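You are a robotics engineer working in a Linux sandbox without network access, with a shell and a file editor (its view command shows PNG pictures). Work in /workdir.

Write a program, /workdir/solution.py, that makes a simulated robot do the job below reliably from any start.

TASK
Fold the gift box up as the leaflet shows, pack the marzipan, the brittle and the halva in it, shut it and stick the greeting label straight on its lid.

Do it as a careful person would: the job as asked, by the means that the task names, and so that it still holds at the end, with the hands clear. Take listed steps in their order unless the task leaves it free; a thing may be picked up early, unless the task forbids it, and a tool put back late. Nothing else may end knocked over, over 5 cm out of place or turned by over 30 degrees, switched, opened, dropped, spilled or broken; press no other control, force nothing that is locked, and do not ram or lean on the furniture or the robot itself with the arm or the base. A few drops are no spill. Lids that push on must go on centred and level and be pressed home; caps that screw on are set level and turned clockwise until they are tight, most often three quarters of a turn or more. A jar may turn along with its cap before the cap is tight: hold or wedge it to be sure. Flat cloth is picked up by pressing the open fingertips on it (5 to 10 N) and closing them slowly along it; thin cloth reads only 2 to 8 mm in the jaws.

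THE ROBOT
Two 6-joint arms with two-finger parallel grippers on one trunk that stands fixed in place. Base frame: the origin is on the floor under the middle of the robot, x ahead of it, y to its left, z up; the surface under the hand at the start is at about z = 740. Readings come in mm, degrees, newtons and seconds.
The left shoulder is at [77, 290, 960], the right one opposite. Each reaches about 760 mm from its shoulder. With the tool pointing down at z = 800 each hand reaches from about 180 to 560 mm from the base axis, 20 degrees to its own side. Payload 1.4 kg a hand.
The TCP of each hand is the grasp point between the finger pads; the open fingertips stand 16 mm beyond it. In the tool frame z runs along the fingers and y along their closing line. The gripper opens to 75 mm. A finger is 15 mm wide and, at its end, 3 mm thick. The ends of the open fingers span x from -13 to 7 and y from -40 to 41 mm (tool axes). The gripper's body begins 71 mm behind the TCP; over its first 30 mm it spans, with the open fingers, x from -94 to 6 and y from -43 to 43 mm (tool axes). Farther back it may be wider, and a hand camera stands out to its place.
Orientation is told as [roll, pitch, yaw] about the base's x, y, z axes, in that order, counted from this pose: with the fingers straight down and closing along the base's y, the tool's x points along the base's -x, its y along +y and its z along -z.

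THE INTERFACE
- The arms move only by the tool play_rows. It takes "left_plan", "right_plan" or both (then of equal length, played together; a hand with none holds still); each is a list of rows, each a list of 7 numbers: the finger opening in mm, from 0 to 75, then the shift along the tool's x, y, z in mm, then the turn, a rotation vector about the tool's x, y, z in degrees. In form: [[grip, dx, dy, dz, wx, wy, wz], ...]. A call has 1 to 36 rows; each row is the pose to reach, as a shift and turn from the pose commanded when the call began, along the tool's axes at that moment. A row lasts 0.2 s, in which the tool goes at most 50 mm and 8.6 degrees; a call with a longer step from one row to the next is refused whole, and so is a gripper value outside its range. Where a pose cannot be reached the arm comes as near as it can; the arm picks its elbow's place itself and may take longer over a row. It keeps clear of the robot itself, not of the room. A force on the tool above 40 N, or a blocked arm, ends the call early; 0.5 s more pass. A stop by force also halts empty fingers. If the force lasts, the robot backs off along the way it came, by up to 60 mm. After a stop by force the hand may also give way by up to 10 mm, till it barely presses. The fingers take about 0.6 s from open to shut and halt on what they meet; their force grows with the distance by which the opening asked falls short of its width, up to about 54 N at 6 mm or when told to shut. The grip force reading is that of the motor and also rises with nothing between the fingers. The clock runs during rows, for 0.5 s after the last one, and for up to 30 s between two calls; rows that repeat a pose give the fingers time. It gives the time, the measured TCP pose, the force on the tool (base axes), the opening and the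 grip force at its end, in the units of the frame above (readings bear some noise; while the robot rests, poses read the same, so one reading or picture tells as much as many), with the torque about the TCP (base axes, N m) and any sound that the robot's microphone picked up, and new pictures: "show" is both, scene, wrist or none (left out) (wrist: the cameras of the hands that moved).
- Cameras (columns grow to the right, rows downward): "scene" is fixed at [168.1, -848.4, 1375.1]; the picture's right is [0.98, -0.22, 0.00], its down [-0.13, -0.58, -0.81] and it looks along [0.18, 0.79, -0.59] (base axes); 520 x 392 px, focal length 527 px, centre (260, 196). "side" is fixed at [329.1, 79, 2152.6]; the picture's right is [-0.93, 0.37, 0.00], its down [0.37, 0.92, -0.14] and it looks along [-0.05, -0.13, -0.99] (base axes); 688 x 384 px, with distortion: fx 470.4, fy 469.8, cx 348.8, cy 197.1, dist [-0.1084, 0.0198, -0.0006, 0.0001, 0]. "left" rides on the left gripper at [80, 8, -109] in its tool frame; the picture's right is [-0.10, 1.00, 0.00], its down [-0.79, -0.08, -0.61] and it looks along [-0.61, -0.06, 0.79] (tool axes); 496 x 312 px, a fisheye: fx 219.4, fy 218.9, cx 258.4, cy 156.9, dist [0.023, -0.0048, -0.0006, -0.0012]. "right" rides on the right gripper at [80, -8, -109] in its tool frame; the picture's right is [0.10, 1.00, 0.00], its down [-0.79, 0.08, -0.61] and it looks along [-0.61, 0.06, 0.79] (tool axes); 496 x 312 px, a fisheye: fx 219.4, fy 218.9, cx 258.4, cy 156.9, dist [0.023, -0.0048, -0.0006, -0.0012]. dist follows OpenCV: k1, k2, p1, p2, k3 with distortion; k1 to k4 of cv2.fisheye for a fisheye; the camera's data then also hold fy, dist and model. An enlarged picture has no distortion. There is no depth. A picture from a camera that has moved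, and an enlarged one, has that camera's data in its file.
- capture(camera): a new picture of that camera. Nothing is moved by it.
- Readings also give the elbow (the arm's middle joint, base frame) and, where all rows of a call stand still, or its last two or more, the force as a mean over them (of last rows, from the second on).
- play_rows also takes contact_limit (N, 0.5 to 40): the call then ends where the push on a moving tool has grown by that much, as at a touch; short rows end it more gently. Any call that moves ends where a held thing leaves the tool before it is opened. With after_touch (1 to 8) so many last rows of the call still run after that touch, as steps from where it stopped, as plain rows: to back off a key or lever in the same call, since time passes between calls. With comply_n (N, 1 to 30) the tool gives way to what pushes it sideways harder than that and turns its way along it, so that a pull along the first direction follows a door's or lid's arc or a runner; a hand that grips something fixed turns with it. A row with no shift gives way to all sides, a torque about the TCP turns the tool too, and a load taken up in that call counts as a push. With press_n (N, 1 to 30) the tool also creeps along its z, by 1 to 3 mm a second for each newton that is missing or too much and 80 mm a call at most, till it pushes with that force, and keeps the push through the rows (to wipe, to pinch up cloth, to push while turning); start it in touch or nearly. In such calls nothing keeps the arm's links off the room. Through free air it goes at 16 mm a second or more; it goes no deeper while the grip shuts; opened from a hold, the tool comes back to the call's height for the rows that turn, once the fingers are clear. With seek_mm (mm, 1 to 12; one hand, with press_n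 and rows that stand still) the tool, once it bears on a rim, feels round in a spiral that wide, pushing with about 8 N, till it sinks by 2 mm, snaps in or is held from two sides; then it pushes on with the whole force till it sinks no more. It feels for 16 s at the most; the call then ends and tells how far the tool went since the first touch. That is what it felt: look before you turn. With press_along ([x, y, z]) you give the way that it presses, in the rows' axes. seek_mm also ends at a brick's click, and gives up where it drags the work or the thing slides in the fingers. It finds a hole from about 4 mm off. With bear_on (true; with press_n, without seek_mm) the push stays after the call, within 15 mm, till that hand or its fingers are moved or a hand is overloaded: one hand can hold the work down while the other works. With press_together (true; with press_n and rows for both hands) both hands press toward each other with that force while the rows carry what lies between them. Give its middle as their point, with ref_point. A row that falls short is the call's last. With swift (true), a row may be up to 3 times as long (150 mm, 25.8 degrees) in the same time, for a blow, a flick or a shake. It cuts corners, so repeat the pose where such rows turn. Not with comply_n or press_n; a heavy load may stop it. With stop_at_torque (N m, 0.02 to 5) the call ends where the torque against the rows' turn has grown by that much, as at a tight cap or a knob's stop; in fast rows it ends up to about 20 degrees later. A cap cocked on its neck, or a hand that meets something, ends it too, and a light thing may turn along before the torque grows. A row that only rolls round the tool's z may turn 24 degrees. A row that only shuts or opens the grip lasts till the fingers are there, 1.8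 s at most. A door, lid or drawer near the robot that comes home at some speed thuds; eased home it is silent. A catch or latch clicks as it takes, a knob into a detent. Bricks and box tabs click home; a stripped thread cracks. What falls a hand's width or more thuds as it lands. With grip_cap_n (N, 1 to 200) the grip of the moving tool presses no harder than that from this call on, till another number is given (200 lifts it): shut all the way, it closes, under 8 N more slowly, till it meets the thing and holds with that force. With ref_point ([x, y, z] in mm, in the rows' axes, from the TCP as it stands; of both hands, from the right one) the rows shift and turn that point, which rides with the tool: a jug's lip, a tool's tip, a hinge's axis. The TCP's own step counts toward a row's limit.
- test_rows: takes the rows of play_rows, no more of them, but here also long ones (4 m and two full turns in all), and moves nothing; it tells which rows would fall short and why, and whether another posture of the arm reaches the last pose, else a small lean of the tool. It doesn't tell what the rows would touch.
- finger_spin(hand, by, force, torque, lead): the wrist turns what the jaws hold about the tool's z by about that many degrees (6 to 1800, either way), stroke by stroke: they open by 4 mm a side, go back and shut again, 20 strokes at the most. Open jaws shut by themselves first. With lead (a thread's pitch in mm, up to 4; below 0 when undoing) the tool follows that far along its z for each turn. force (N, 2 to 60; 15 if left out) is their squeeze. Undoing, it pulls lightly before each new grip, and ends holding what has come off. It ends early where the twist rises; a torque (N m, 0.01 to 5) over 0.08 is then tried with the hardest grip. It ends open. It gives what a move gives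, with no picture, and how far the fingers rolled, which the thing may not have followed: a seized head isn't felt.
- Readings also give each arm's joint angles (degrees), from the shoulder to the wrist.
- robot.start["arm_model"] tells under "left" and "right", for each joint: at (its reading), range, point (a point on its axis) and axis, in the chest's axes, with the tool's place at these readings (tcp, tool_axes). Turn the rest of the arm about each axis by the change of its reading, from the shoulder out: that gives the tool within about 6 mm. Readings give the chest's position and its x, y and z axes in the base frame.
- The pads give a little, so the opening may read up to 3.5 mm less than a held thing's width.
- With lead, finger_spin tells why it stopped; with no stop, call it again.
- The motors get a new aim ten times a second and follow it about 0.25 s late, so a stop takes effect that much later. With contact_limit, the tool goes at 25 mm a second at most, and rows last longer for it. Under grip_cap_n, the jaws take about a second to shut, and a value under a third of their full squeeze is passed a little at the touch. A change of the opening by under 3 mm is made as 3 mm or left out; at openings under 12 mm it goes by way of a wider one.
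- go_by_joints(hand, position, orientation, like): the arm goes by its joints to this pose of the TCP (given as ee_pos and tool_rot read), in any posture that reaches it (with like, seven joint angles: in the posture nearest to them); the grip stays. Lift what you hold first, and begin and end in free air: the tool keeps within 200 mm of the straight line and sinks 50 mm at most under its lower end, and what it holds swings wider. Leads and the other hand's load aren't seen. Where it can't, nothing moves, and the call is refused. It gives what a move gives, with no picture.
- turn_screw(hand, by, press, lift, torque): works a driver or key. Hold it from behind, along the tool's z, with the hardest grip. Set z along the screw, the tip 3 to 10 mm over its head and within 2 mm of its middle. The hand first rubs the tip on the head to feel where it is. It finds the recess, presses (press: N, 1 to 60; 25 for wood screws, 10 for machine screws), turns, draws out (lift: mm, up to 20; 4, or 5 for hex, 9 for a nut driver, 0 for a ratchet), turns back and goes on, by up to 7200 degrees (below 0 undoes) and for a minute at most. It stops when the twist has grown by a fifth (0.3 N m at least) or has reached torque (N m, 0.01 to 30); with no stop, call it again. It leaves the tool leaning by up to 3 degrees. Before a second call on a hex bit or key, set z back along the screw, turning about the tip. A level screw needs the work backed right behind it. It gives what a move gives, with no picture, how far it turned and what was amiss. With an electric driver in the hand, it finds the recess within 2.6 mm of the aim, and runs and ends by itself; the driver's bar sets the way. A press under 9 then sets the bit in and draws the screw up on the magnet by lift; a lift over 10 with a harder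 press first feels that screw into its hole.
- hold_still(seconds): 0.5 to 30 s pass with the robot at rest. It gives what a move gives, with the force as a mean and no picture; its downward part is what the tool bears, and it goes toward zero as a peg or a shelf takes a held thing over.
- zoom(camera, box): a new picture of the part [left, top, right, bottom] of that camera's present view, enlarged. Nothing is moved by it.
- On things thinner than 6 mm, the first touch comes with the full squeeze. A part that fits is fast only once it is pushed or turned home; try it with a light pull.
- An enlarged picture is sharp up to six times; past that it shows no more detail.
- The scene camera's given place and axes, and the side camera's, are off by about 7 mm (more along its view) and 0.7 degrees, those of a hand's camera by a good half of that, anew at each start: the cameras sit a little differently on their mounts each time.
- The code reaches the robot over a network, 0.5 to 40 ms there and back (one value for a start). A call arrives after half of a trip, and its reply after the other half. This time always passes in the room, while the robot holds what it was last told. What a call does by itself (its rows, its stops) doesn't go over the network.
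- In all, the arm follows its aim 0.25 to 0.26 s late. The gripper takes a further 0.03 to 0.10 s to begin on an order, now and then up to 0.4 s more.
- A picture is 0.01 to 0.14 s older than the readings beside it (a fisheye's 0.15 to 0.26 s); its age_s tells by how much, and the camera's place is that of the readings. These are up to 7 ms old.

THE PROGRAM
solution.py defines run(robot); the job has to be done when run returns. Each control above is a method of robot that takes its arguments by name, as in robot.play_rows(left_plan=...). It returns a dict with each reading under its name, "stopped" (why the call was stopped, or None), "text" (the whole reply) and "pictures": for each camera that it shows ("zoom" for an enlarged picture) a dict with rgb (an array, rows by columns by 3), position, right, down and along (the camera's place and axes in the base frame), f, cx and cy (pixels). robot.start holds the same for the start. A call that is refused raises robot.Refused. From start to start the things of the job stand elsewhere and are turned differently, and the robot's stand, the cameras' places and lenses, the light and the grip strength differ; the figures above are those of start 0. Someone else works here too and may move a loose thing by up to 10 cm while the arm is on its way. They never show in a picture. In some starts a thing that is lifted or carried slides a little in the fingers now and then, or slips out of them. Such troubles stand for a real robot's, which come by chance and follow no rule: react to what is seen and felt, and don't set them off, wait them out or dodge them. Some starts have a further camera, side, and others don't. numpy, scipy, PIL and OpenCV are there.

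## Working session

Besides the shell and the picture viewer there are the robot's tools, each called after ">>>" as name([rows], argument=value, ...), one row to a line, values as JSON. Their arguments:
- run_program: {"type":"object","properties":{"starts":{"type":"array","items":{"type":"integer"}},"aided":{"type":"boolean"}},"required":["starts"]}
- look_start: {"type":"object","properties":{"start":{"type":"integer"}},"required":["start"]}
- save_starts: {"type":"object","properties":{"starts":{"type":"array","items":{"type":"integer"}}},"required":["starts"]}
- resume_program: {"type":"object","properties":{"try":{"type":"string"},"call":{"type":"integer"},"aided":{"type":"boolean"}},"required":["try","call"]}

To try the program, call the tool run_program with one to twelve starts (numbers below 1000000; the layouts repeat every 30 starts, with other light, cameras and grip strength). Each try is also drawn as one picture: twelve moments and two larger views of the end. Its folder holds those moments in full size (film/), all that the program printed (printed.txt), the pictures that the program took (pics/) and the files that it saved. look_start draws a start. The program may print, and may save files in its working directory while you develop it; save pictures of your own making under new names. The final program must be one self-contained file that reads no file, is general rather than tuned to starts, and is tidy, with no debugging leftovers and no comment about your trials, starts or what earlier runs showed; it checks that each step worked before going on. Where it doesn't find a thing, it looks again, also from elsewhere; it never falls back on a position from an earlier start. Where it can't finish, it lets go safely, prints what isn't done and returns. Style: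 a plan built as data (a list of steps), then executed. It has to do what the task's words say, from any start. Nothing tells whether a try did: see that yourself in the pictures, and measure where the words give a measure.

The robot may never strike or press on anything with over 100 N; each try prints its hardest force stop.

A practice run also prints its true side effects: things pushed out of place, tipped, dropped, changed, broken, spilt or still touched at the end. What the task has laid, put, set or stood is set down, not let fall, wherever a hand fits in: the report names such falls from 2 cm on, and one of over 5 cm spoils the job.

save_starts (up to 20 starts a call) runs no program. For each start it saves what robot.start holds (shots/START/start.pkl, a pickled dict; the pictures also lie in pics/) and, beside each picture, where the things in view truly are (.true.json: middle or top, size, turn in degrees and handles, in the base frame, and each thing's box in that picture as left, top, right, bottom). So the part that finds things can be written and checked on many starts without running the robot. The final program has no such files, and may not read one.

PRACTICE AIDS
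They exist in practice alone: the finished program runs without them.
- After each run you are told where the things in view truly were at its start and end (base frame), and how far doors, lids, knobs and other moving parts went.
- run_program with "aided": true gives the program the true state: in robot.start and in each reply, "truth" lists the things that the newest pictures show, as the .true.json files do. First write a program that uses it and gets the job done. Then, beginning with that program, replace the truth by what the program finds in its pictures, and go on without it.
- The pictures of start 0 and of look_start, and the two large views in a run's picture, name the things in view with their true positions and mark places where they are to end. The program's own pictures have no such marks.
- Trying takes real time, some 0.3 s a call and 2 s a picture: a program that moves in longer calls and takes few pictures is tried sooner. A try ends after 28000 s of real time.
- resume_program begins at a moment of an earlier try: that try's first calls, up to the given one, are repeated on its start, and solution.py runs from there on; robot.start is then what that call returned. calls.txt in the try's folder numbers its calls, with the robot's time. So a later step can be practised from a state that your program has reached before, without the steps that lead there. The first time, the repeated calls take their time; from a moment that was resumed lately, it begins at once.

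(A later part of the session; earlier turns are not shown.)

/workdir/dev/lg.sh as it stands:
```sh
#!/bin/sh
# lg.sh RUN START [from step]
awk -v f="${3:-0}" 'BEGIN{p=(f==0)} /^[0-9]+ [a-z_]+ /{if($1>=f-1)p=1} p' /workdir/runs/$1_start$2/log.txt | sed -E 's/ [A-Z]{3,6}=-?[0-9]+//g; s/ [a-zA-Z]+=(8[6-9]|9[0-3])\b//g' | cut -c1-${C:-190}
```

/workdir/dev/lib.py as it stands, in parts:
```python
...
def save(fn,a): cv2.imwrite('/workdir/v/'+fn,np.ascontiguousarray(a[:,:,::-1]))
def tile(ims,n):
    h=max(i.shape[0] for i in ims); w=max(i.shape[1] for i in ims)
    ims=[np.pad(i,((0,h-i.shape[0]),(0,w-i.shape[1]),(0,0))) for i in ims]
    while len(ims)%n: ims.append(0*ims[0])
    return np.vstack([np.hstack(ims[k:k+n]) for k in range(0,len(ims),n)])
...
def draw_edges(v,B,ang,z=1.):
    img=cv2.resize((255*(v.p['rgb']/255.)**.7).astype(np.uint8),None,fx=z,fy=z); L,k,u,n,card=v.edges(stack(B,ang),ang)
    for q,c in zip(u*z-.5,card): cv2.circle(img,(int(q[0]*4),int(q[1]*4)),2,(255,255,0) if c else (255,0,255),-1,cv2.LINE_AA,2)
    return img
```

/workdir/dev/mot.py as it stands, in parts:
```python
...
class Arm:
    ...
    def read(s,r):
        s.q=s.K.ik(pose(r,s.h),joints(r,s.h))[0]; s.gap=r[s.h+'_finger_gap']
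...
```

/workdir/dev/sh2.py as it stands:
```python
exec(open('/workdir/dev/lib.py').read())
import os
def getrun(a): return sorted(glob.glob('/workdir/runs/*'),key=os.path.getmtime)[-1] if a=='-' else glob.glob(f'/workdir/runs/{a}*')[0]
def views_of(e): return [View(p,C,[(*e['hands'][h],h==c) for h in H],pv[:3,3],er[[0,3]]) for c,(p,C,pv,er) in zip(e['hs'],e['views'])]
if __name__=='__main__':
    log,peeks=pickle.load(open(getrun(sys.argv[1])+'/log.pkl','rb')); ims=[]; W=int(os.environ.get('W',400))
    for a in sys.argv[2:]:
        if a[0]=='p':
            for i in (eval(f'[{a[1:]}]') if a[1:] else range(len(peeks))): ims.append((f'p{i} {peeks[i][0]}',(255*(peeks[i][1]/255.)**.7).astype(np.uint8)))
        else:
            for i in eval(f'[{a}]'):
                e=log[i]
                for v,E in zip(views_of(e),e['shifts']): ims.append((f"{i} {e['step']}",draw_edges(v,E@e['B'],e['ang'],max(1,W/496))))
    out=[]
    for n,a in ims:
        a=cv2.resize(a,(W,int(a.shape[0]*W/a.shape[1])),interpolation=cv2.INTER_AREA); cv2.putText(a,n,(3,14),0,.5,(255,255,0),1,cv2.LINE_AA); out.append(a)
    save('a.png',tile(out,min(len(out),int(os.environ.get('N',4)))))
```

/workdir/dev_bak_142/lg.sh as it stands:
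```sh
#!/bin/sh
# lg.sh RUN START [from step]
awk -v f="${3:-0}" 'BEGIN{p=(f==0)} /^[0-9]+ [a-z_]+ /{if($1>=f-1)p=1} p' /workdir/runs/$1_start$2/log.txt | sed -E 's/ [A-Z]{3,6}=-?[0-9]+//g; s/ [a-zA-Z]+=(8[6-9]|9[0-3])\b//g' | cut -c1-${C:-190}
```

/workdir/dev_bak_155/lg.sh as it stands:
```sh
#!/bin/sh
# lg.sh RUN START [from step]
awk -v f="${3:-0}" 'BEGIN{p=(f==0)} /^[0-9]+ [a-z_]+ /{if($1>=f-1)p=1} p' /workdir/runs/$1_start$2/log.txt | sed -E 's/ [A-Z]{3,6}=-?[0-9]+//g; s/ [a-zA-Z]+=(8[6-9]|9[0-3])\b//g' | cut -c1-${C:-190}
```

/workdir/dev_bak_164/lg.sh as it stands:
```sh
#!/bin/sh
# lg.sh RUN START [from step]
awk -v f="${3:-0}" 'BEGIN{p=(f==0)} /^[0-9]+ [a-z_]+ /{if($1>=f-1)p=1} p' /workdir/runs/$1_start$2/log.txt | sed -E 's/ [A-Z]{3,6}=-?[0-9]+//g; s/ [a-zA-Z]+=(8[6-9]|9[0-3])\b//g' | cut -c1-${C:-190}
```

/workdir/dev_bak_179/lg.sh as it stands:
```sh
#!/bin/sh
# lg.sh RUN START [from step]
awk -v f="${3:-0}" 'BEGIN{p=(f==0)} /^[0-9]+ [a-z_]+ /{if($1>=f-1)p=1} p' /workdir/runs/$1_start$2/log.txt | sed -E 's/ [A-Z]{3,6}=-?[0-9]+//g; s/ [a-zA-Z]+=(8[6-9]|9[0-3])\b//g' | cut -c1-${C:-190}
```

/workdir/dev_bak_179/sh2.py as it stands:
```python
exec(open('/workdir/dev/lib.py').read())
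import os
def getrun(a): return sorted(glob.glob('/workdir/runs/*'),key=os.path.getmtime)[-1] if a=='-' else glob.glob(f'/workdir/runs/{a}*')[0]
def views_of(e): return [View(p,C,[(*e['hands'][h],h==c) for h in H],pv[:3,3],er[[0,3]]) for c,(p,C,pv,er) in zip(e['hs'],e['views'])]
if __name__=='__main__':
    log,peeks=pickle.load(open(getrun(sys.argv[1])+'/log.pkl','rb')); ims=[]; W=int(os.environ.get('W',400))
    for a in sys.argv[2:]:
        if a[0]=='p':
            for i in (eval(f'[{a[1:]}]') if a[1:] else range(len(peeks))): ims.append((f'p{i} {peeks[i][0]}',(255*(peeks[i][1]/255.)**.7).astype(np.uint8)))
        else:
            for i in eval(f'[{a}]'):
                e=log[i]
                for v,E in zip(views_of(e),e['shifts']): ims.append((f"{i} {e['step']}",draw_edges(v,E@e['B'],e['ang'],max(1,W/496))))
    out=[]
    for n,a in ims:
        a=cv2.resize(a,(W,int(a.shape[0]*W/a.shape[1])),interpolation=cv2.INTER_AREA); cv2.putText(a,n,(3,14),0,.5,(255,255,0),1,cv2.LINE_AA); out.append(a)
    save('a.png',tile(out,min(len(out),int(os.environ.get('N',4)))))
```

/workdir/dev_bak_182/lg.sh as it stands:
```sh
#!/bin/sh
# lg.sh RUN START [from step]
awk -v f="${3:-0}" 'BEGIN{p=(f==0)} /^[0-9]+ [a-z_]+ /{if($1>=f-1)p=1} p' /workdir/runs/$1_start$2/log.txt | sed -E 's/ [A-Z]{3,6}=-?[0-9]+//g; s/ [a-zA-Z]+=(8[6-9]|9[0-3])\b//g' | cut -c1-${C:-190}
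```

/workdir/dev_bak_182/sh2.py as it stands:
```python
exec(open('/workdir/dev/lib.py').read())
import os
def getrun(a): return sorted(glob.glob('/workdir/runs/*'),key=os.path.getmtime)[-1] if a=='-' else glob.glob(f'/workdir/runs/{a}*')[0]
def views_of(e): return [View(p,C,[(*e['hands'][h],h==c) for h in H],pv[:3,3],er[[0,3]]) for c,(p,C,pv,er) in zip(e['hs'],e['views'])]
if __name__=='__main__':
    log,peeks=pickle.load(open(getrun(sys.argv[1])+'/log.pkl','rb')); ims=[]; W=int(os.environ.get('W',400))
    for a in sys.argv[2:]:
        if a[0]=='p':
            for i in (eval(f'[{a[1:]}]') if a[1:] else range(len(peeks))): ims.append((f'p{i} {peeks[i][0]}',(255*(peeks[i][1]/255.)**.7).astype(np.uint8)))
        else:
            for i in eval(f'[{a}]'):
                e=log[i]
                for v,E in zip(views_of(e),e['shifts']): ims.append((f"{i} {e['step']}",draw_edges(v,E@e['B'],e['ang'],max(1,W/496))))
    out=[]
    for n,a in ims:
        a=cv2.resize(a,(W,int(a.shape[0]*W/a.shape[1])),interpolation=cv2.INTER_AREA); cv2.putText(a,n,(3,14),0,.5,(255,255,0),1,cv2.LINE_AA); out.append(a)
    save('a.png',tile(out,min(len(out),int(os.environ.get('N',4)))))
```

>>> run_program(starts=[43,0,2,6,7,8], aided=true)

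```text
start 43: the program ran to its end; ended at 346 s after 172 calls; force stops 1, the hardest at 40 N; side effects: none; picture: runs/184_start43/film.png
truly, at the start (base frame, mm): gift box middle [299.0, -137.0, 741.0], turned -62.0 degrees; marzipan middle [285.0, 157.0, 757.0], turned -51.0 degrees; gift box inside top [303.0, -135.0, 743.0], turned -62.0 degrees; brittle middle [345.0, 213.0, 756.0], turned -47.0 degrees; halva middle [405.0, 269.0, 757.0], turned -43.0 degrees; greeting label middle [399.0, -476.0, 815.0], turned -98.0 degrees; sweets board middle [345.0, 213.0, 744.0], turned -47.0 degrees; gift box left back ear middle [322.0, 14.0, 741.0], turned to 0.0 degrees (shut 90.0, open 0.0); gift box front wall middle [218.0, -181.0, 741.0], turned to 0.0 degrees (shut 90.0, open 0.0); gift box left inner wall middle [205.0, 38.0, 741.0], turned to 0.0 degrees (shut 90.0, open 0.0); gift box left lid wing middle [410.0, 48.0, 741.0], turned to 0.0 degrees (shut 90.0, open 0.0); gift box right outer wall middle [361.0, -252.0, 741.0], turned to 0.0 degrees (shut 90.0, open 0.0); gift box right front ear middle [277.0, -289.0, 741.0], turned to -0.0 degrees (shut 90.0, open 0.0); gift box left wall top middle [221.0, 8.0, 741.0], turned to 0.0 degrees (shut 90.0, open 0.0); gift box left outer wall middle [238.0, -23.0, 741.0], turned to 0.0 degrees (shut 90.0, open 0.0); gift box right wall top middle [377.0, -283.0, 741.0], turned to 0.0 degrees (shut 90.0, open 0.0)
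truly, at the end (base frame, mm): gift box middle [503.0, -146.0, 741.0], turned -93.0 degrees; marzipan middle [285.0, 157.0, 757.0], turned -51.0 degrees; gift box inside top [507.0, -146.0, 743.0], turned -93.0 degrees; brittle middle [345.0, 213.0, 756.0], turned -47.0 degrees; halva middle [405.0, 269.0, 757.0], turned -43.0 degrees; greeting label middle [399.0, -476.0, 815.0], turned -98.0 degrees; gift box left lid wing middle [613.0, -42.0, 858.0], turned to 0.5 degrees (shut 90.0, open 0.0); gift box right lid wing middle [601.0, -262.0, 858.0], turned to -1.2 degrees (shut 90.0, open 0.0); gift box right front ear middle [428.0, -264.0, 771.0], turned to 3.4 degrees (shut 90.0, open 0.0); gift box left back ear middle [575.0, -28.0, 772.0], turned to 15.4 degrees (shut 90.0, open 0.0); gift box left front ear middle [434.0, -20.0, 769.0], turned to -13.3 degrees (shut 90.0, open 0.0); gift box right back ear middle [565.0, -272.0, 771.0], turned to 6.8 degrees (shut 90.0, open 0.0); gift box right inner wall middle [492.0, -345.0, 743.0], turned to 0.8 degrees (shut 90.0, open 0.0); gift box right wall top middle [494.0, -311.0, 742.0], turned to 0.9 degrees (shut 90.0, open 0.0); gift box right outer wall middle [496.0, -276.0, 742.0], turned to 0.0 degrees (shut 90.0, open 0.0); gift box left wall top middle [512.0, 19.0, 742.0], turned to 0.7 degrees (shut 90.0, open 0.0)
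truly, parts that move: gift box left back ear turns from 90 (shut) to 0 (open) degrees: 0 at the start, -1.4 to 57.4 on the way, 15.4 at the end; gift box front wall turns from 90 (shut) to 0 (open) degrees: 0 at the start, 0 to 147 on the way, 73.1 at the end; gift box left inner wall turns from 90 (shut) to 0 (open) degrees: 0 at the start, 0 to 0.5 on the way, 0.4 at the end; gift box left lid wing turns from 90 (shut) to 0 (open) degrees: 0 at the start, 0 to 0.6 on the way, 0.5 at the end; gift box right outer wall turns from 90 (shut) to 0 (open) degrees: 0 at the start, 0 to 0.8 on the way, 0 at the end; gift box right front ear turns from 90 (shut) to 0 (open) degrees: -0 at the start, -29 to 57 on the way, 3.4 at the end; gift box left wall top turns from 90 (shut) to 0 (open) degrees: 0 at the start, 0 to 1.5 on the way, 0.7 at the end; gift box left outer wall turns from 90 (shut) to 0 (open) degrees: 0 at the start, 0 to 0.8 on the way, -0 at the end
GIVEUP 15recover 169 it has been tried 3 times ['12crease_ear@144', '14crease_ear@159']

start 0: the program ran to its end; ended at 1006 s after 433 calls; force stops 0; side effects: none; picture: runs/184_start0/film.png
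truly, at the start (base frame, mm): gift box middle [288.0, -128.0, 741.0], turned -97.0 degrees; marzipan middle [240.0, 225.0, 757.0], turned -91.0 degrees; gift box inside top [292.0, -128.0, 743.0], turned -97.0 degrees; brittle middle [322.0, 230.0, 756.0], turned -87.0 degrees; halva middle [404.0, 234.0, 757.0], turned -83.0 degrees; greeting label middle [409.0, -408.0, 815.0], turned -119.0 degrees; gift box left inner wall middle [312.0, 70.0, 741.0], turned to 0.0 degrees (shut 90.0, open 0.0); gift box back wall middle [381.0, -139.0, 741.0], turned to -0.0 degrees (shut 90.0, open 0.0); sweets board middle [322.0, 230.0, 744.0], turned -87.0 degrees; gift box left wall top middle [308.0, 36.0, 741.0], turned to 0.0 degrees (shut 90.0, open 0.0); gift box front wall middle [196.0, -117.0, 741.0], turned to 0.0 degrees (shut 90.0, open 0.0); gift box left outer wall middle [304.0, 1.0, 741.0], turned to 0.0 degrees (shut 90.0, open 0.0); gift box left back ear middle [394.0, -17.0, 741.0], turned to 0.0 degrees (shut 90.0, open 0.0); gift box right outer wall middle [273.0, -257.0, 741.0], turned to 0.0 degrees (shut 90.0, open 0.0); gift box right back ear middle [365.0, -260.0, 741.0], turned to 0.0 degrees (shut 90.0, open 0.0); gift box left front ear middle [212.0, 5.0, 741.0], turned to -0.0 degrees (shut 90.0, open 0.0)
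truly, at the end (base frame, mm): gift box middle [396.0, -14.0, 741.0], turned -81.0 degrees; marzipan middle [387.0, 46.0, 752.0], turned 7.0 degrees; gift box inside top [400.0, -13.0, 743.0], turned -81.0 degrees; brittle middle [401.0, -65.0, 751.0], turned 10.0 degrees; halva middle [391.0, -5.0, 752.0], turned 8.0 degrees; greeting label middle [396.0, -14.0, 804.0], turned -82.0 degrees; gift box left wall top middle [382.0, 80.0, 804.0], turned to 92.5 degrees (shut 90.0, open 0.0); gift box right wall top middle [410.0, -108.0, 805.0], turned to 87.2 degrees (shut 90.0, open 0.0); gift box left front ear middle [348.0, 75.0, 772.0], turned to 89.5 degrees (shut 90.0, open 0.0); gift box left outer wall middle [381.0, 84.0, 773.0], turned to 89.6 degrees (shut 90.0, open 0.0); gift box left lid wing middle [384.0, 69.0, 779.0], turned to 98.2 degrees (shut 90.0, open 0.0); gift box right front ear middle [376.0, -113.0, 772.0], turned to 89.5 degrees (shut 90.0, open 0.0); gift box right lid wing middle [410.0, -100.0, 779.0], turned to 89.1 degrees (shut 90.0, open 0.0); gift box right outer wall middle [411.0, -111.0, 773.0], turned to 89.6 degrees (shut 90.0, open 0.0); gift box left inner wall middle [382.0, 76.0, 773.0], turned to 86.9 degrees (shut 90.0, open 0.0); gift box right inner wall middle [410.0, -104.0, 774.0], turned to 92.1 degrees (shut 90.0, open 0.0)
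truly, parts that move: gift box left inner wall turns from 90 (shut) to 0 (open) degrees: 0 at the start, -0.7 to 109.8 on the way, 86.9 at the end; gift box back wall turns from 90 (shut) to 0 (open) degrees: -0 at the start, -0.1 to 138.2 on the way, 91 at the end; gift box left wall top turns from 90 (shut) to 0 (open) degrees: 0 at the start, 0 to 98.5 on the way, 92.5 at the end; gift box front wall turns from 90 (shut) to 0 (open) degrees: 0 at the start, 0 to 151.6 on the way, 89.3 at the end; gift box left outer wall turns from 90 (shut) to 0 (open) degrees: 0 at the start, -0.1 to 90.4 on the way, 89.6 at the end; gift box left back ear turns from 90 (shut) to 0 (open) degrees: 0 at the start, -3.2 to 149.7 on the way, 89.6 at the end; gift box right outer wall turns from 90 (shut) to 0 (open) degrees: 0 at the start, 0 to 90.4 on the way, 89.6 at the end; gift box right back ear turns from 90 (shut) to 0 (open) degrees: 0 at the start, 0 to 149.1 on the way, 89.6 at the end
DONE 433 label 2,0,62,-1,2 2,61,10,-2,0 -1,-51,10,1,0 -2,10,10,-1,0 []

start 2: the program ran to its end; ended at 949 s after 418 calls; force stops 0; side effects: none; picture: runs/184_start2/film.png
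truly, at the start (base frame, mm): gift box middle [274.0, 2.0, 741.0], turned -118.0 degrees; marzipan middle [409.0, 416.0, 757.0], turned -167.0 degrees; gift box inside top [278.0, 1.0, 743.0], turned -118.0 degrees; brittle middle [433.0, 337.0, 756.0], turned -163.0 degrees; halva middle [457.0, 259.0, 757.0], turned -159.0 degrees; greeting label middle [330.0, -393.0, 815.0], turned -87.0 degrees; gift box right outer wall middle [214.0, -113.0, 741.0], turned to 0.0 degrees (shut 90.0, open 0.0); gift box back wall middle [357.0, -41.0, 741.0], turned to -0.0 degrees (shut 90.0, open 0.0); gift box right back ear middle [298.0, -149.0, 741.0], turned to 0.0 degrees (shut 90.0, open 0.0); gift box front wall middle [192.0, 46.0, 741.0], turned to 0.0 degrees (shut 90.0, open 0.0); gift box right wall top middle [197.0, -144.0, 741.0], turned to 0.0 degrees (shut 90.0, open 0.0); gift box right front ear middle [136.0, -63.0, 741.0], turned to -0.0 degrees (shut 90.0, open 0.0); gift box right inner wall middle [181.0, -174.0, 741.0], turned to 0.0 degrees (shut 90.0, open 0.0); gift box left inner wall middle [367.0, 179.0, 741.0], turned to 0.0 degrees (shut 90.0, open 0.0); gift box left front ear middle [250.0, 153.0, 741.0], turned to -0.0 degrees (shut 90.0, open 0.0); gift box left outer wall middle [335.0, 117.0, 741.0], turned to 0.0 degrees (shut 90.0, open 0.0)
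truly, at the end (base frame, mm): gift box middle [371.0, -22.0, 741.0], turned -88.0 degrees; marzipan middle [372.0, 35.0, 752.0], turned -178.0 degrees; gift box inside top [375.0, -22.0, 743.0], turned -88.0 degrees; brittle middle [371.0, -76.0, 751.0], turned 180.0 degrees; greeting label middle [369.0, -31.0, 804.0], turned -88.0 degrees; gift box right wall top middle [375.0, -117.0, 805.0], turned to 80.3 degrees (shut 90.0, open 0.0); gift box left wall top middle [367.0, 73.0, 805.0], turned to 83.1 degrees (shut 90.0, open 0.0); gift box right lid wing middle [375.0, -109.0, 779.0], turned to 89.1 degrees (shut 90.0, open 0.0); gift box right outer wall middle [375.0, -121.0, 773.0], turned to 89.6 degrees (shut 90.0, open 0.0); gift box left front ear middle [333.0, 72.0, 772.0], turned to 89.5 degrees (shut 90.0, open 0.0); gift box left lid wing middle [368.0, 65.0, 779.0], turned to 89.3 degrees (shut 90.0, open 0.0); gift box right inner wall middle [374.0, -114.0, 775.0], turned to 98.9 degrees (shut 90.0, open 0.0); gift box left outer wall middle [367.0, 76.0, 773.0], turned to 89.6 degrees (shut 90.0, open 0.0); gift box left inner wall middle [367.0, 69.0, 774.0], turned to 96.2 degrees (shut 90.0, open 0.0); gift box right back ear middle [408.0, -116.0, 771.0], turned to 89.6 degrees (shut 90.0, open 0.0); gift box left back ear middle [401.0, 74.0, 771.0], turned to 89.6 degrees (shut 90.0, open 0.0)
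truly, parts that move: gift box right outer wall turns from 90 (shut) to 0 (open) degrees: 0 at the start, 0 to 90.4 on the way, 89.6 at the end; gift box back wall turns from 90 (shut) to 0 (open) degrees: -0 at the start, -0 to 138.2 on the way, 91 at the end; gift box right back ear turns from 90 (shut) to 0 (open) degrees: 0 at the start, -0.1 to 149.4 on the way, 89.6 at the end; gift box front wall turns from 90 (shut) to 0 (open) degrees: 0 at the start, 0 to 146.1 on the way, 89.3 at the end; gift box right wall top turns from 90 (shut) to 0 (open) degrees: 0 at the start, 0 to 90.2 on the way, 80.3 at the end; gift box right front ear turns from 90 (shut) to 0 (open) degrees: -0 at the start, -27.1 to 144.7 on the way, 89.5 at the end; gift box right inner wall turns from 90 (shut) to 0 (open) degrees: 0 at the start, -0.1 to 103.6 on the way, 98.9 at the end; gift box left inner wall turns from 90 (shut) to 0 (open) degrees: 0 at the start, 0 to 102.2 on the way, 96.2 at the end
DONE 418 label -1,-9,62,-0,2 5,57,10,180,0 -0,-54,10,178,0 3,8,10,179,0 ['36hold_tuck@329']

start 6: the program ran to its end; ended at 1018 s after 445 calls; force stops 0; side effects: none; picture: runs/184_start6/film.png
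truly, at the start (base frame, mm): gift box middle [304.0, 100.0, 741.0], turned -58.0 degrees; marzipan middle [520.0, 433.0, 757.0], turned 88.0 degrees; gift box inside top [308.0, 102.0, 743.0], turned -58.0 degrees; brittle middle [438.0, 430.0, 756.0], turned 92.0 degrees; halva middle [356.0, 426.0, 757.0], turned 96.0 degrees; greeting label middle [412.0, -290.0, 815.0], turned -85.0 degrees; gift box front wall middle [226.0, 50.0, 741.0], turned to 0.0 degrees (shut 90.0, open 0.0); gift box right front ear middle [292.0, -53.0, 741.0], turned to -0.0 degrees (shut 90.0, open 0.0); gift box right outer wall middle [374.0, -10.0, 741.0], turned to 0.0 degrees (shut 90.0, open 0.0); gift box right wall top middle [392.0, -40.0, 741.0], turned to 0.0 degrees (shut 90.0, open 0.0); gift box right inner wall middle [411.0, -69.0, 741.0], turned to 0.0 degrees (shut 90.0, open 0.0); gift box back wall middle [383.0, 149.0, 741.0], turned to -0.0 degrees (shut 90.0, open 0.0); gift box right back ear middle [447.0, 45.0, 741.0], turned to 0.0 degrees (shut 90.0, open 0.0); gift box left front ear middle [161.0, 154.0, 741.0], turned to -0.0 degrees (shut 90.0, open 0.0); gift box left outer wall middle [235.0, 210.0, 741.0], turned to 0.0 degrees (shut 90.0, open 0.0); gift box left wall top middle [216.0, 239.0, 741.0], turned to 0.0 degrees (shut 90.0, open 0.0)
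truly, at the end (base frame, mm): gift box middle [389.0, -30.0, 741.0], turned -84.0 degrees; marzipan middle [383.0, 28.0, 752.0], turned 6.0 degrees; brittle middle [396.0, -79.0, 751.0], turned 7.0 degrees; halva middle [391.0, -23.0, 752.0], turned 4.0 degrees; greeting label middle [391.0, -31.0, 804.0], turned -84.0 degrees; gift box left wall top middle [379.0, 65.0, 805.0], turned to 88.8 degrees (shut 90.0, open 0.0); gift box right wall top middle [399.0, -124.0, 805.0], turned to 79.1 degrees (shut 90.0, open 0.0); gift box left outer wall middle [379.0, 68.0, 773.0], turned to 89.6 degrees (shut 90.0, open 0.0); gift box left front ear middle [345.0, 62.0, 772.0], turned to 89.5 degrees (shut 90.0, open 0.0); gift box left lid wing middle [381.0, 55.0, 779.0], turned to 95.6 degrees (shut 90.0, open 0.0); gift box left inner wall middle [380.0, 61.0, 774.0], turned to 90.6 degrees (shut 90.0, open 0.0); gift box right front ear middle [364.0, -128.0, 772.0], turned to 89.6 degrees (shut 90.0, open 0.0); gift box right outer wall middle [399.0, -128.0, 773.0], turned to 89.7 degrees (shut 90.0, open 0.0); gift box right lid wing middle [398.0, -114.0, 779.0], turned to 93.9 degrees (shut 90.0, open 0.0); gift box right inner wall middle [398.0, -121.0, 775.0], turned to 100.1 degrees (shut 90.0, open 0.0); gift box left back ear middle [413.0, 68.0, 771.0], turned to 89.6 degrees (shut 90.0, open 0.0)
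truly, parts that move: gift box front wall turns from 90 (shut) to 0 (open) degrees: 0 at the start, 0 to 147.5 on the way, 89.3 at the end; gift box right front ear turns from 90 (shut) to 0 (open) degrees: -0 at the start, -30.3 to 146.6 on the way, 89.6 at the end; gift box right outer wall turns from 90 (shut) to 0 (open) degrees: 0 at the start, 0 to 90.4 on the way, 89.7 at the end; gift box right wall top turns from 90 (shut) to 0 (open) degrees: 0 at the start, 0 to 88.9 on the way, 79.1 at the end; gift box right inner wall turns from 90 (shut) to 0 (open) degrees: 0 at the start, -0.3 to 110.1 on the way, 100.1 at the end; gift box back wall turns from 90 (shut) to 0 (open) degrees: -0 at the start, -0 to 138.1 on the way, 91 at the end; gift box right back ear turns from 90 (shut) to 0 (open) degrees: 0 at the start, -2.2 to 149.7 on the way, 89.6 at the end; gift box left front ear turns from 90 (shut) to 0 (open) degrees: -0 at the start, -31.2 to 144.7 on the way, 89.5 at the end
DONE 445 label 3,-1,62,0,2 1,58,10,0,0 3,-49,10,1,0 3,7,10,-2,0 ['36hold_tuck@352']

start 7: the program ran to its end; ended at 984 s after 425 calls; force stops 0; side effects: none; picture: runs/184_start7/film.png
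truly, at the start (base frame, mm): gift box middle [317.0, -31.0, 741.0], turned -97.0 degrees; marzipan middle [570.0, 432.0, 757.0], turned 165.0 degrees; gift box inside top [321.0, -31.0, 743.0], turned -97.0 degrees; brittle middle [555.0, 351.0, 756.0], turned 169.0 degrees; halva middle [539.0, 271.0, 757.0], turned 173.0 degrees; greeting label middle [469.0, -362.0, 815.0], turned -106.0 degrees; gift box front wall middle [225.0, -19.0, 741.0], turned to 0.0 degrees (shut 90.0, open 0.0); gift box right front ear middle [211.0, -140.0, 741.0], turned to -0.0 degrees (shut 90.0, open 0.0); gift box right outer wall middle [301.0, -160.0, 741.0], turned to 0.0 degrees (shut 90.0, open 0.0); gift box right wall top middle [296.0, -194.0, 741.0], turned to 0.0 degrees (shut 90.0, open 0.0); gift box back wall middle [410.0, -43.0, 741.0], turned to -0.0 degrees (shut 90.0, open 0.0); gift box right back ear middle [393.0, -164.0, 741.0], turned to 0.0 degrees (shut 90.0, open 0.0); gift box left front ear middle [242.0, 102.0, 741.0], turned to -0.0 degrees (shut 90.0, open 0.0); gift box right inner wall middle [292.0, -228.0, 741.0], turned to 0.0 degrees (shut 90.0, open 0.0); gift box left outer wall middle [334.0, 98.0, 741.0], turned to 0.0 degrees (shut 90.0, open 0.0); gift box left wall top middle [339.0, 133.0, 741.0], turned to 0.0 degrees (shut 90.0, open 0.0)
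truly, at the end (base frame, mm): gift box middle [363.0, -21.0, 741.0], turned -86.0 degrees; marzipan middle [363.0, 39.0, 752.0], turned -180.0 degrees; gift box inside top [367.0, -21.0, 743.0], turned -86.0 degrees; brittle middle [369.0, -71.0, 751.0], turned -178.0 degrees; halva middle [364.0, -14.0, 752.0], turned -177.0 degrees; greeting label middle [363.0, -28.0, 804.0], turned -86.0 degrees; gift box right wall top middle [369.0, -116.0, 805.0], turned to 82.5 degrees (shut 90.0, open 0.0); gift box left wall top middle [357.0, 74.0, 805.0], turned to 88.9 degrees (shut 90.0, open 0.0); gift box left lid wing middle [358.0, 66.0, 779.0], turned to 89.1 degrees (shut 90.0, open 0.0); gift box right lid wing middle [369.0, -108.0, 779.0], turned to 90.2 degrees (shut 90.0, open 0.0); gift box right outer wall middle [369.0, -120.0, 773.0], turned to 89.6 degrees (shut 90.0, open 0.0); gift box left front ear middle [323.0, 72.0, 772.0], turned to 89.5 degrees (shut 90.0, open 0.0); gift box left outer wall middle [357.0, 77.0, 773.0], turned to 89.6 degrees (shut 90.0, open 0.0); gift box right front ear middle [334.0, -118.0, 772.0], turned to 89.5 degrees (shut 90.0, open 0.0); gift box right inner wall middle [369.0, -112.0, 774.0], turned to 96.8 degrees (shut 90.0, open 0.0); gift box left inner wall middle [357.0, 70.0, 774.0], turned to 90.4 degrees (shut 90.0, open 0.0)
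truly, parts that move: gift box front wall turns from 90 (shut) to 0 (open) degrees: 0 at the start, 0 to 148.7 on the way, 89.3 at the end; gift box right front ear turns from 90 (shut) to 0 (open) degrees: -0 at the start, -35.4 to 146.9 on the way, 89.5 at the end; gift box right outer wall turns from 90 (shut) to 0 (open) degrees: 0 at the start, -0.2 to 90.4 on the way, 89.6 at the end; gift box right wall top turns from 90 (shut) to 0 (open) degrees: 0 at the start, 0 to 97.8 on the way, 82.5 at the end; gift box back wall turns from 90 (shut) to 0 (open) degrees: -0 at the start, -0 to 138.3 on the way, 91 at the end; gift box right back ear turns from 90 (shut) to 0 (open) degrees: 0 at the start, -5.3 to 147.6 on the way, 89.6 at the end; gift box left front ear turns from 90 (shut) to 0 (open) degrees: -0 at the start, -36.3 to 145.7 on the way, 89.5 at the end; gift box right inner wall turns from 90 (shut) to 0 (open) degrees: 0 at the start, -0.9 to 103 on the way, 96.8 at the end
DONE 425 label 1,-7,62,1,2 5,60,10,177,0 5,-50,10,179,0 3,7,10,180,0 ['47stick_label@386']

start 8: the program ran to its end; ended at 874 s after 392 calls; force stops 0; side effects: none; picture: runs/184_start8/film.png
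truly, at the start (base frame, mm): gift box middle [258.0, -9.0, 741.0], turned -86.0 degrees; marzipan middle [607.0, 224.0, 757.0], turned 82.0 degrees; gift box inside top [262.0, -8.0, 743.0], turned -86.0 degrees; brittle middle [525.0, 230.0, 756.0], turned 86.0 degrees; halva middle [443.0, 235.0, 757.0], turned 90.0 degrees; greeting label middle [393.0, -468.0, 815.0], turned -68.0 degrees; gift box right outer wall middle [266.0, -138.0, 741.0], turned to 0.0 degrees (shut 90.0, open 0.0); gift box right back ear middle [357.0, -125.0, 741.0], turned to 0.0 degrees (shut 90.0, open 0.0); gift box right wall top middle [268.0, -173.0, 741.0], turned to 0.0 degrees (shut 90.0, open 0.0); gift box right inner wall middle [270.0, -207.0, 741.0], turned to 0.0 degrees (shut 90.0, open 0.0); gift box back wall middle [351.0, -3.0, 741.0], turned to -0.0 degrees (shut 90.0, open 0.0); gift box right front ear middle [174.0, -136.0, 741.0], turned to 0.0 degrees (shut 90.0, open 0.0); gift box right lid wing middle [450.0, -107.0, 741.0], turned to 0.0 degrees (shut 90.0, open 0.0); gift box front wall middle [165.0, -14.0, 741.0], turned to 0.0 degrees (shut 90.0, open 0.0); gift box lid middle [442.0, 3.0, 741.0], turned to -0.0 degrees (shut 90.0, open 0.0); gift box left back ear middle [342.0, 119.0, 741.0], turned to 0.0 degrees (shut 90.0, open 0.0)
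truly, at the end (base frame, mm): gift box middle [397.0, -38.0, 741.0], turned -83.0 degrees; marzipan middle [388.0, 15.0, 752.0], turned -173.0 degrees; gift box inside top [401.0, -38.0, 743.0], turned -83.0 degrees; brittle middle [404.0, -90.0, 751.0], turned -170.0 degrees; halva middle [397.0, -30.0, 752.0], turned -171.0 degrees; greeting label middle [393.0, -468.0, 815.0], turned -68.0 degrees; gift box left lid wing middle [443.0, 78.0, 865.0], turned to 0.1 degrees (shut 90.0, open 0.0); gift box right lid wing middle [446.0, -128.0, 865.0], turned to 70.0 degrees (shut 90.0, open 0.0); gift box left wall top middle [386.0, 56.0, 805.0], turned to 88.1 degrees (shut 90.0, open 0.0); gift box right wall top middle [408.0, -133.0, 805.0], turned to 88.3 degrees (shut 90.0, open 0.0); gift box tuck flap middle [453.0, -32.0, 952.0], turned to 1.4 degrees (shut 90.0, open 0.0); gift box left outer wall middle [385.0, 60.0, 773.0], turned to 89.6 degrees (shut 90.0, open 0.0); gift box left inner wall middle [386.0, 53.0, 774.0], turned to 91.3 degrees (shut 90.0, open 0.0); gift box left front ear middle [352.0, 52.0, 771.0], turned to 89.5 degrees (shut 90.0, open 0.0); gift box right outer wall middle [408.0, -136.0, 773.0], turned to 89.6 degrees (shut 90.0, open 0.0); gift box right front ear middle [375.0, -137.0, 771.0], turned to 89.5 degrees (shut 90.0, open 0.0)
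truly, parts that move: gift box right outer wall turns from 90 (shut) to 0 (open) degrees: 0 at the start, -0.1 to 90.3 on the way, 89.6 at the end; gift box right back ear turns from 90 (shut) to 0 (open) degrees: 0 at the start, 0 to 129.5 on the way, 89.5 at the end; gift box right wall top turns from 90 (shut) to 0 (open) degrees: 0 at the start, 0 to 98.2 on the way, 88.3 at the end; gift box right inner wall turns from 90 (shut) to 0 (open) degrees: 0 at the start, 0 to 108.7 on the way, 91.1 at the end; gift box back wall turns from 90 (shut) to 0 (open) degrees: -0 at the start, -0 to 138.3 on the way, 89.4 at the end; gift box right front ear turns from 90 (shut) to 0 (open) degrees: 0 at the start, -57.2 to 158 on the way, 89.5 at the end; gift box right lid wing turns from 90 (shut) to 0 (open) degrees: 0 at the start, -0.3 to 145.1 on the way, 70 at the end; gift box front wall turns from 90 (shut) to 0 (open) degrees: 0 at the start, 0 to 154.6 on the way, 90.7 at the end
GIVEUP 42recover 389 it has been tried 3 times ['36hold_tuck@342', '38hold_tuck@352', '41crease_wing@382']
```

```bash
cd /workdir; C=170 dev/lg.sh 184 43 | grep -v "^   hold\|HEARD" | cut -c1-170 | tail -48; echo ======; for k in 2 6 8; do echo "== $k"; C=170 dev/lg.sh 184 $k 35 | grep -v "^   hold\|^to \|HEARD" | cut -c1-170 | head -$([ $k = 8 ] && echo 30 || echo 9); done; echo == 7;  C=170 dev/lg.sh 184 7 45 | cut -c1-170
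```

```text
0 find_blank @ 4 299,-137,28,0  
1 calibrate @ 23 299,-137,28,0  
   found marzipan=0.56 brittle=0.50 halva=0.82 label=0.56
   found marzipan=0.56 brittle=0.50 halva=0.82 label=0.92
   found marzipan=0.91 brittle=0.89 halva=0.90 label=0.92
    marz 3,-10,-2    brit 5,-13,-3    halv 8,-14,-2    gree -18,-17,-2
2 find_things @ 31 299,-137,28,0  
3 drag_blank @ 34 299,-137,28,0  
4 prise_back_ears @ 43 300,-139,29,0  earBL=20 earBR=17
   to 410,-140,-10
5 raise_back @ 51 436,-128,-5,0 earBL=57 earBR=59
to left
  look#4 r 397 0.96 d-11,-18,-2
6 crease_back @ 67 434,-129,-5,0 earBL=16 earBR=7
to right 10
  look#8 l 341 0.88 d-9,-18,-3
7 lift_front @ 88 439,-132,-3,0 back=77 earBL=16 front=26
to left
  look#12 l 413 0.96 d-12,-19,-2
8 raise_front @ 102 445,-129,-6,0 back=74 earBR=7 earFR=31 front=49
  look#13 l 467 0.94 d-6,-20,-2
9 flatten_front_ears @ 115 445,-129,-6,0  back=74 earBL=16 front=38
to right
   insist 8 8,-2,1 1,-1,6
   insist 8 7,-0,2 -2,-2,11
10 crease_front @ 128 447,-130,-5,0 earBL=16 earBR=7 earFL=-13
  look#18 l 153 0.66 d2,-27,-3
   ahead 0
  look#19 r 364 0.86 d-22,-14,-2
11 crease_ear right F @ 140 489,-148,-1,0  back=72 earBL=16 earFL=-13
  look#21 l 80 0.14 d-40,11,6
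   HITCH stopped in row 8 (left hand): the force on the tool passed its limit at 40 N (the readings 474,-109,774 F6,-5,3 F-0,-0,-1
fold the right front ear in: stopped in row 8 (left hand): the force on the tool passed its limit at 40 N (the readings are from after the stop); the commanded pose is no
  look#22 lr 722 0.74 d-7,-22,-3 earFR=48(4)
13 recover @ 154 516,-155,-5,0 earBR=7 earFL=-13
unreachable left [488.6 -73.  901.4] [ -2.5 -20.9 -88.9] [ 39.1  65.4  23.   69.3  72.7 -46.6] 3.313540216665827
unreachable left [ 509.7 -125.4  847.6] [ -0.6 -25.  -97.7] [ 41.   73.   23.   54.5  69.4 -50.9] 4.95267412072288
  look#23 l 295 0.87 d-5,-25,-3
unreachable left [ 509.6 -126.6  786.7] [ -0.5 -24.9 -97.7] [ 41.1  79.4  23.   50.2  69.7 -51.3] 4.264795863059634
unreachable left [ 510.3 -129.3  766.6] [ -0.4 -24.8 -97.6] [ 41.3  81.7  23.   47.8  69.9 -51.1] 4.313954942672649
   HITCH stopped in row 5 (left hand): the arm was blocked (hand on something outside); the command 510,-129,769 F1,-1,0 F1,-0,1
fold the right front ear in: stopped in row 5 (left hand): the arm was blocked (hand on something outside); the commanded pose is now the measured one
unreachable left [505.9 -14.8 942.2] [ -4.  -14.5 -82.3] [ 34.5  60.2  23.   75.6  76.7 -46.1] 4.713369886492025
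  look#24 lr 1122 0.95 d-5,-21,-3
15 recover @ 169 503,-146,-3,0 earBL=15 earBR=7 earFL=-13
GIVEUP 15recover it has been tried 3 times
======
== 2
34 pick halva @ 314 366,-27,4,0 innerL=97 topL=83 topR=80
   in hand 0.87 -4,-1,0 0,1,0
   lies 3,9,10,178,0 12
35 pack halva @ 326 366,-27,4,0 innerL=96 topL=83 topR=80
  look#47 l 281 0.57 d5,2,-2
fold the right wing of the lid in: the box is not to be made out
37 recover @ 336 366,-27,4,0 innerL=96 topL=83 topR=80
  look#49 l 339 0.64 d6,2,2
38 hold_tuck left @ 341 366,-27,4,0 innerR=99 topL=83 topR=80
== 6
34 pick halva @ 337 382,-25,5,0 innerR=100 topR=79
   in hand 0.69 0,-0,2 0,1,-0
   lies 4,8,10,-1,0 12
35 pack halva @ 349 382,-25,5,0 innerR=100 topR=79
  look#49 l 293 0.54 d-3,6,-2
fold the right wing of the lid in: the box is not to be made out
37 recover @ 359 382,-25,5,0 topR=79
38 hold_tuck left @ 364 383,-27,8,0 innerR=100 topR=79
   wing 147 93
== 8
34 pick halva @ 327 368,-23,6,0
   in hand 0.69 -0,1,2 -0,-2,0
   lies 3,9,10,-179,0 11
35 pack halva @ 339 368,-23,6,0
  look#47 l 320 0.59 d-10,-2,-1
fold the right wing of the lid in: the box is not to be made out
37 recover @ 349 368,-23,6,0
  look#49 l 355 0.60 d-2,1,-4
fold the right wing of the lid in: the box is not to be made out
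39 recover @ 359 368,-23,6,0
40 hold_tuck left @ 364 368,-26,9,0
  look#52 r 411 0.66 d-7,2,-1
   wing 147 85
   wing 161 69
  look#57 r 344 0.67 d7,-3,-6 wingR=56(70)
   wing 165 56
fold the right wing of the lid in: the wing springs back
42 recover @ 389 397,-38,7,0 wingR=70
GIVEUP 42recover it has been tried 3 times
== 7
44 lower_lid right @ 359 360,-22,4,0 lid=71 topR=82 tuck=122
45 press_lid right @ 367 364,-21,4,0 innerR=97 topR=82
   label 0.97 1.00 -5,-0,4
   reach -6,-0,-7
   reach 0,1,-1
   label 0.97 0.94 -1,0,-3
   reach -2,1,-3
   pinch 0.87 0.86 -32,0,-3 [  5.  15. 148. -24. 103. -78.]
46 take_label @ 380 364,-21,4,0 topR=82
   tilt 28
  look#53 l 324 0.80 d4,-8,-1 tuck=81(89)
   0.27 0.68 [ 5.3 -3.  17.4] [-3.1 24.4 -4.5] 89,-353,74,-31,1
stick the label on the lid: the label is not in the jaws
48 recover @ 395 364,-21,4,0 innerR=97 topR=82
   label 0.97 1.00 7,-6,3
   reach -2,1,-3
   label 0.97 0.90 0,1,-2
   reach 0,0,0
   pinch 0.95 0.88 -31,1,1 [  8.  19. 139. -16. 113. -66.]
49 take_label @ 407 364,-21,4,0 topR=82
   tilt 28
   1.00 0.65 [ 0.2 -1.5 13. ] [ 0.4 34.3  0.5] 9,-4,98,-0,35
50 stick_label @ 419 363,-21,4,0
51 smooth_label @ 425 363,-21,4,0 innerR=97 topR=82
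```

```bash
cd /workdir; grep -n "def sound" -B1 -A3 dev/trk.py | cut -c1-220; grep -n "def score" -A2 dev/trk.py | cut -c1-200; grep "   hold" runs/184_start43/log.txt | head -8; python3 - <<'E'
exec(open('/workdir/dev/sh2.py').read().split("if __name__")[0])
ims=[]
for run,i in (('184_start2',47),('184_start6',49),('184_start8',47),('184_start8',57)):
    log,_=pickle.load(open(getrun(run)+'/log.pkl','rb')); e=log[i]
    for v,E in zip(views_of(e),e['shifts']): ims.append(draw_edges(v,E@e['B'],e['ang'],1.3))
save('a.png',tile(ims,2))
E
```

```text
141-        return s
142:    def sound(s): return s.count>60 and s.share>.62
143-def inner_points(step=22.):
144-    P,k=[],[]
145-    for j,name in enumerate(NAMES):
88:    def score(s,F,ang,reach=2):
89-        """Rim points that lie on an edge count for the model, the others against it."""
90-        L,k,u,n,card=s.edges(F,ang)
--
109:    def score(s): return sum(v.score(E@stack(s.B,s.ang),s.ang) for v,E in zip(s.views,s.shifts))
110-    def scan(s,name,low,high):
111-        """Tries a hinge over its range and keeps the angle that the pictures bear out best."""
   hold -0.3 -1.5 -3,4,21
   hold 1.4 -2.5 -4,4,21
   hold 0.5 -3.1 -6,-2,23
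   hold 0.1 -2.9 -6,6,22
   hold -12.2 -1.9 -5,4,20
```

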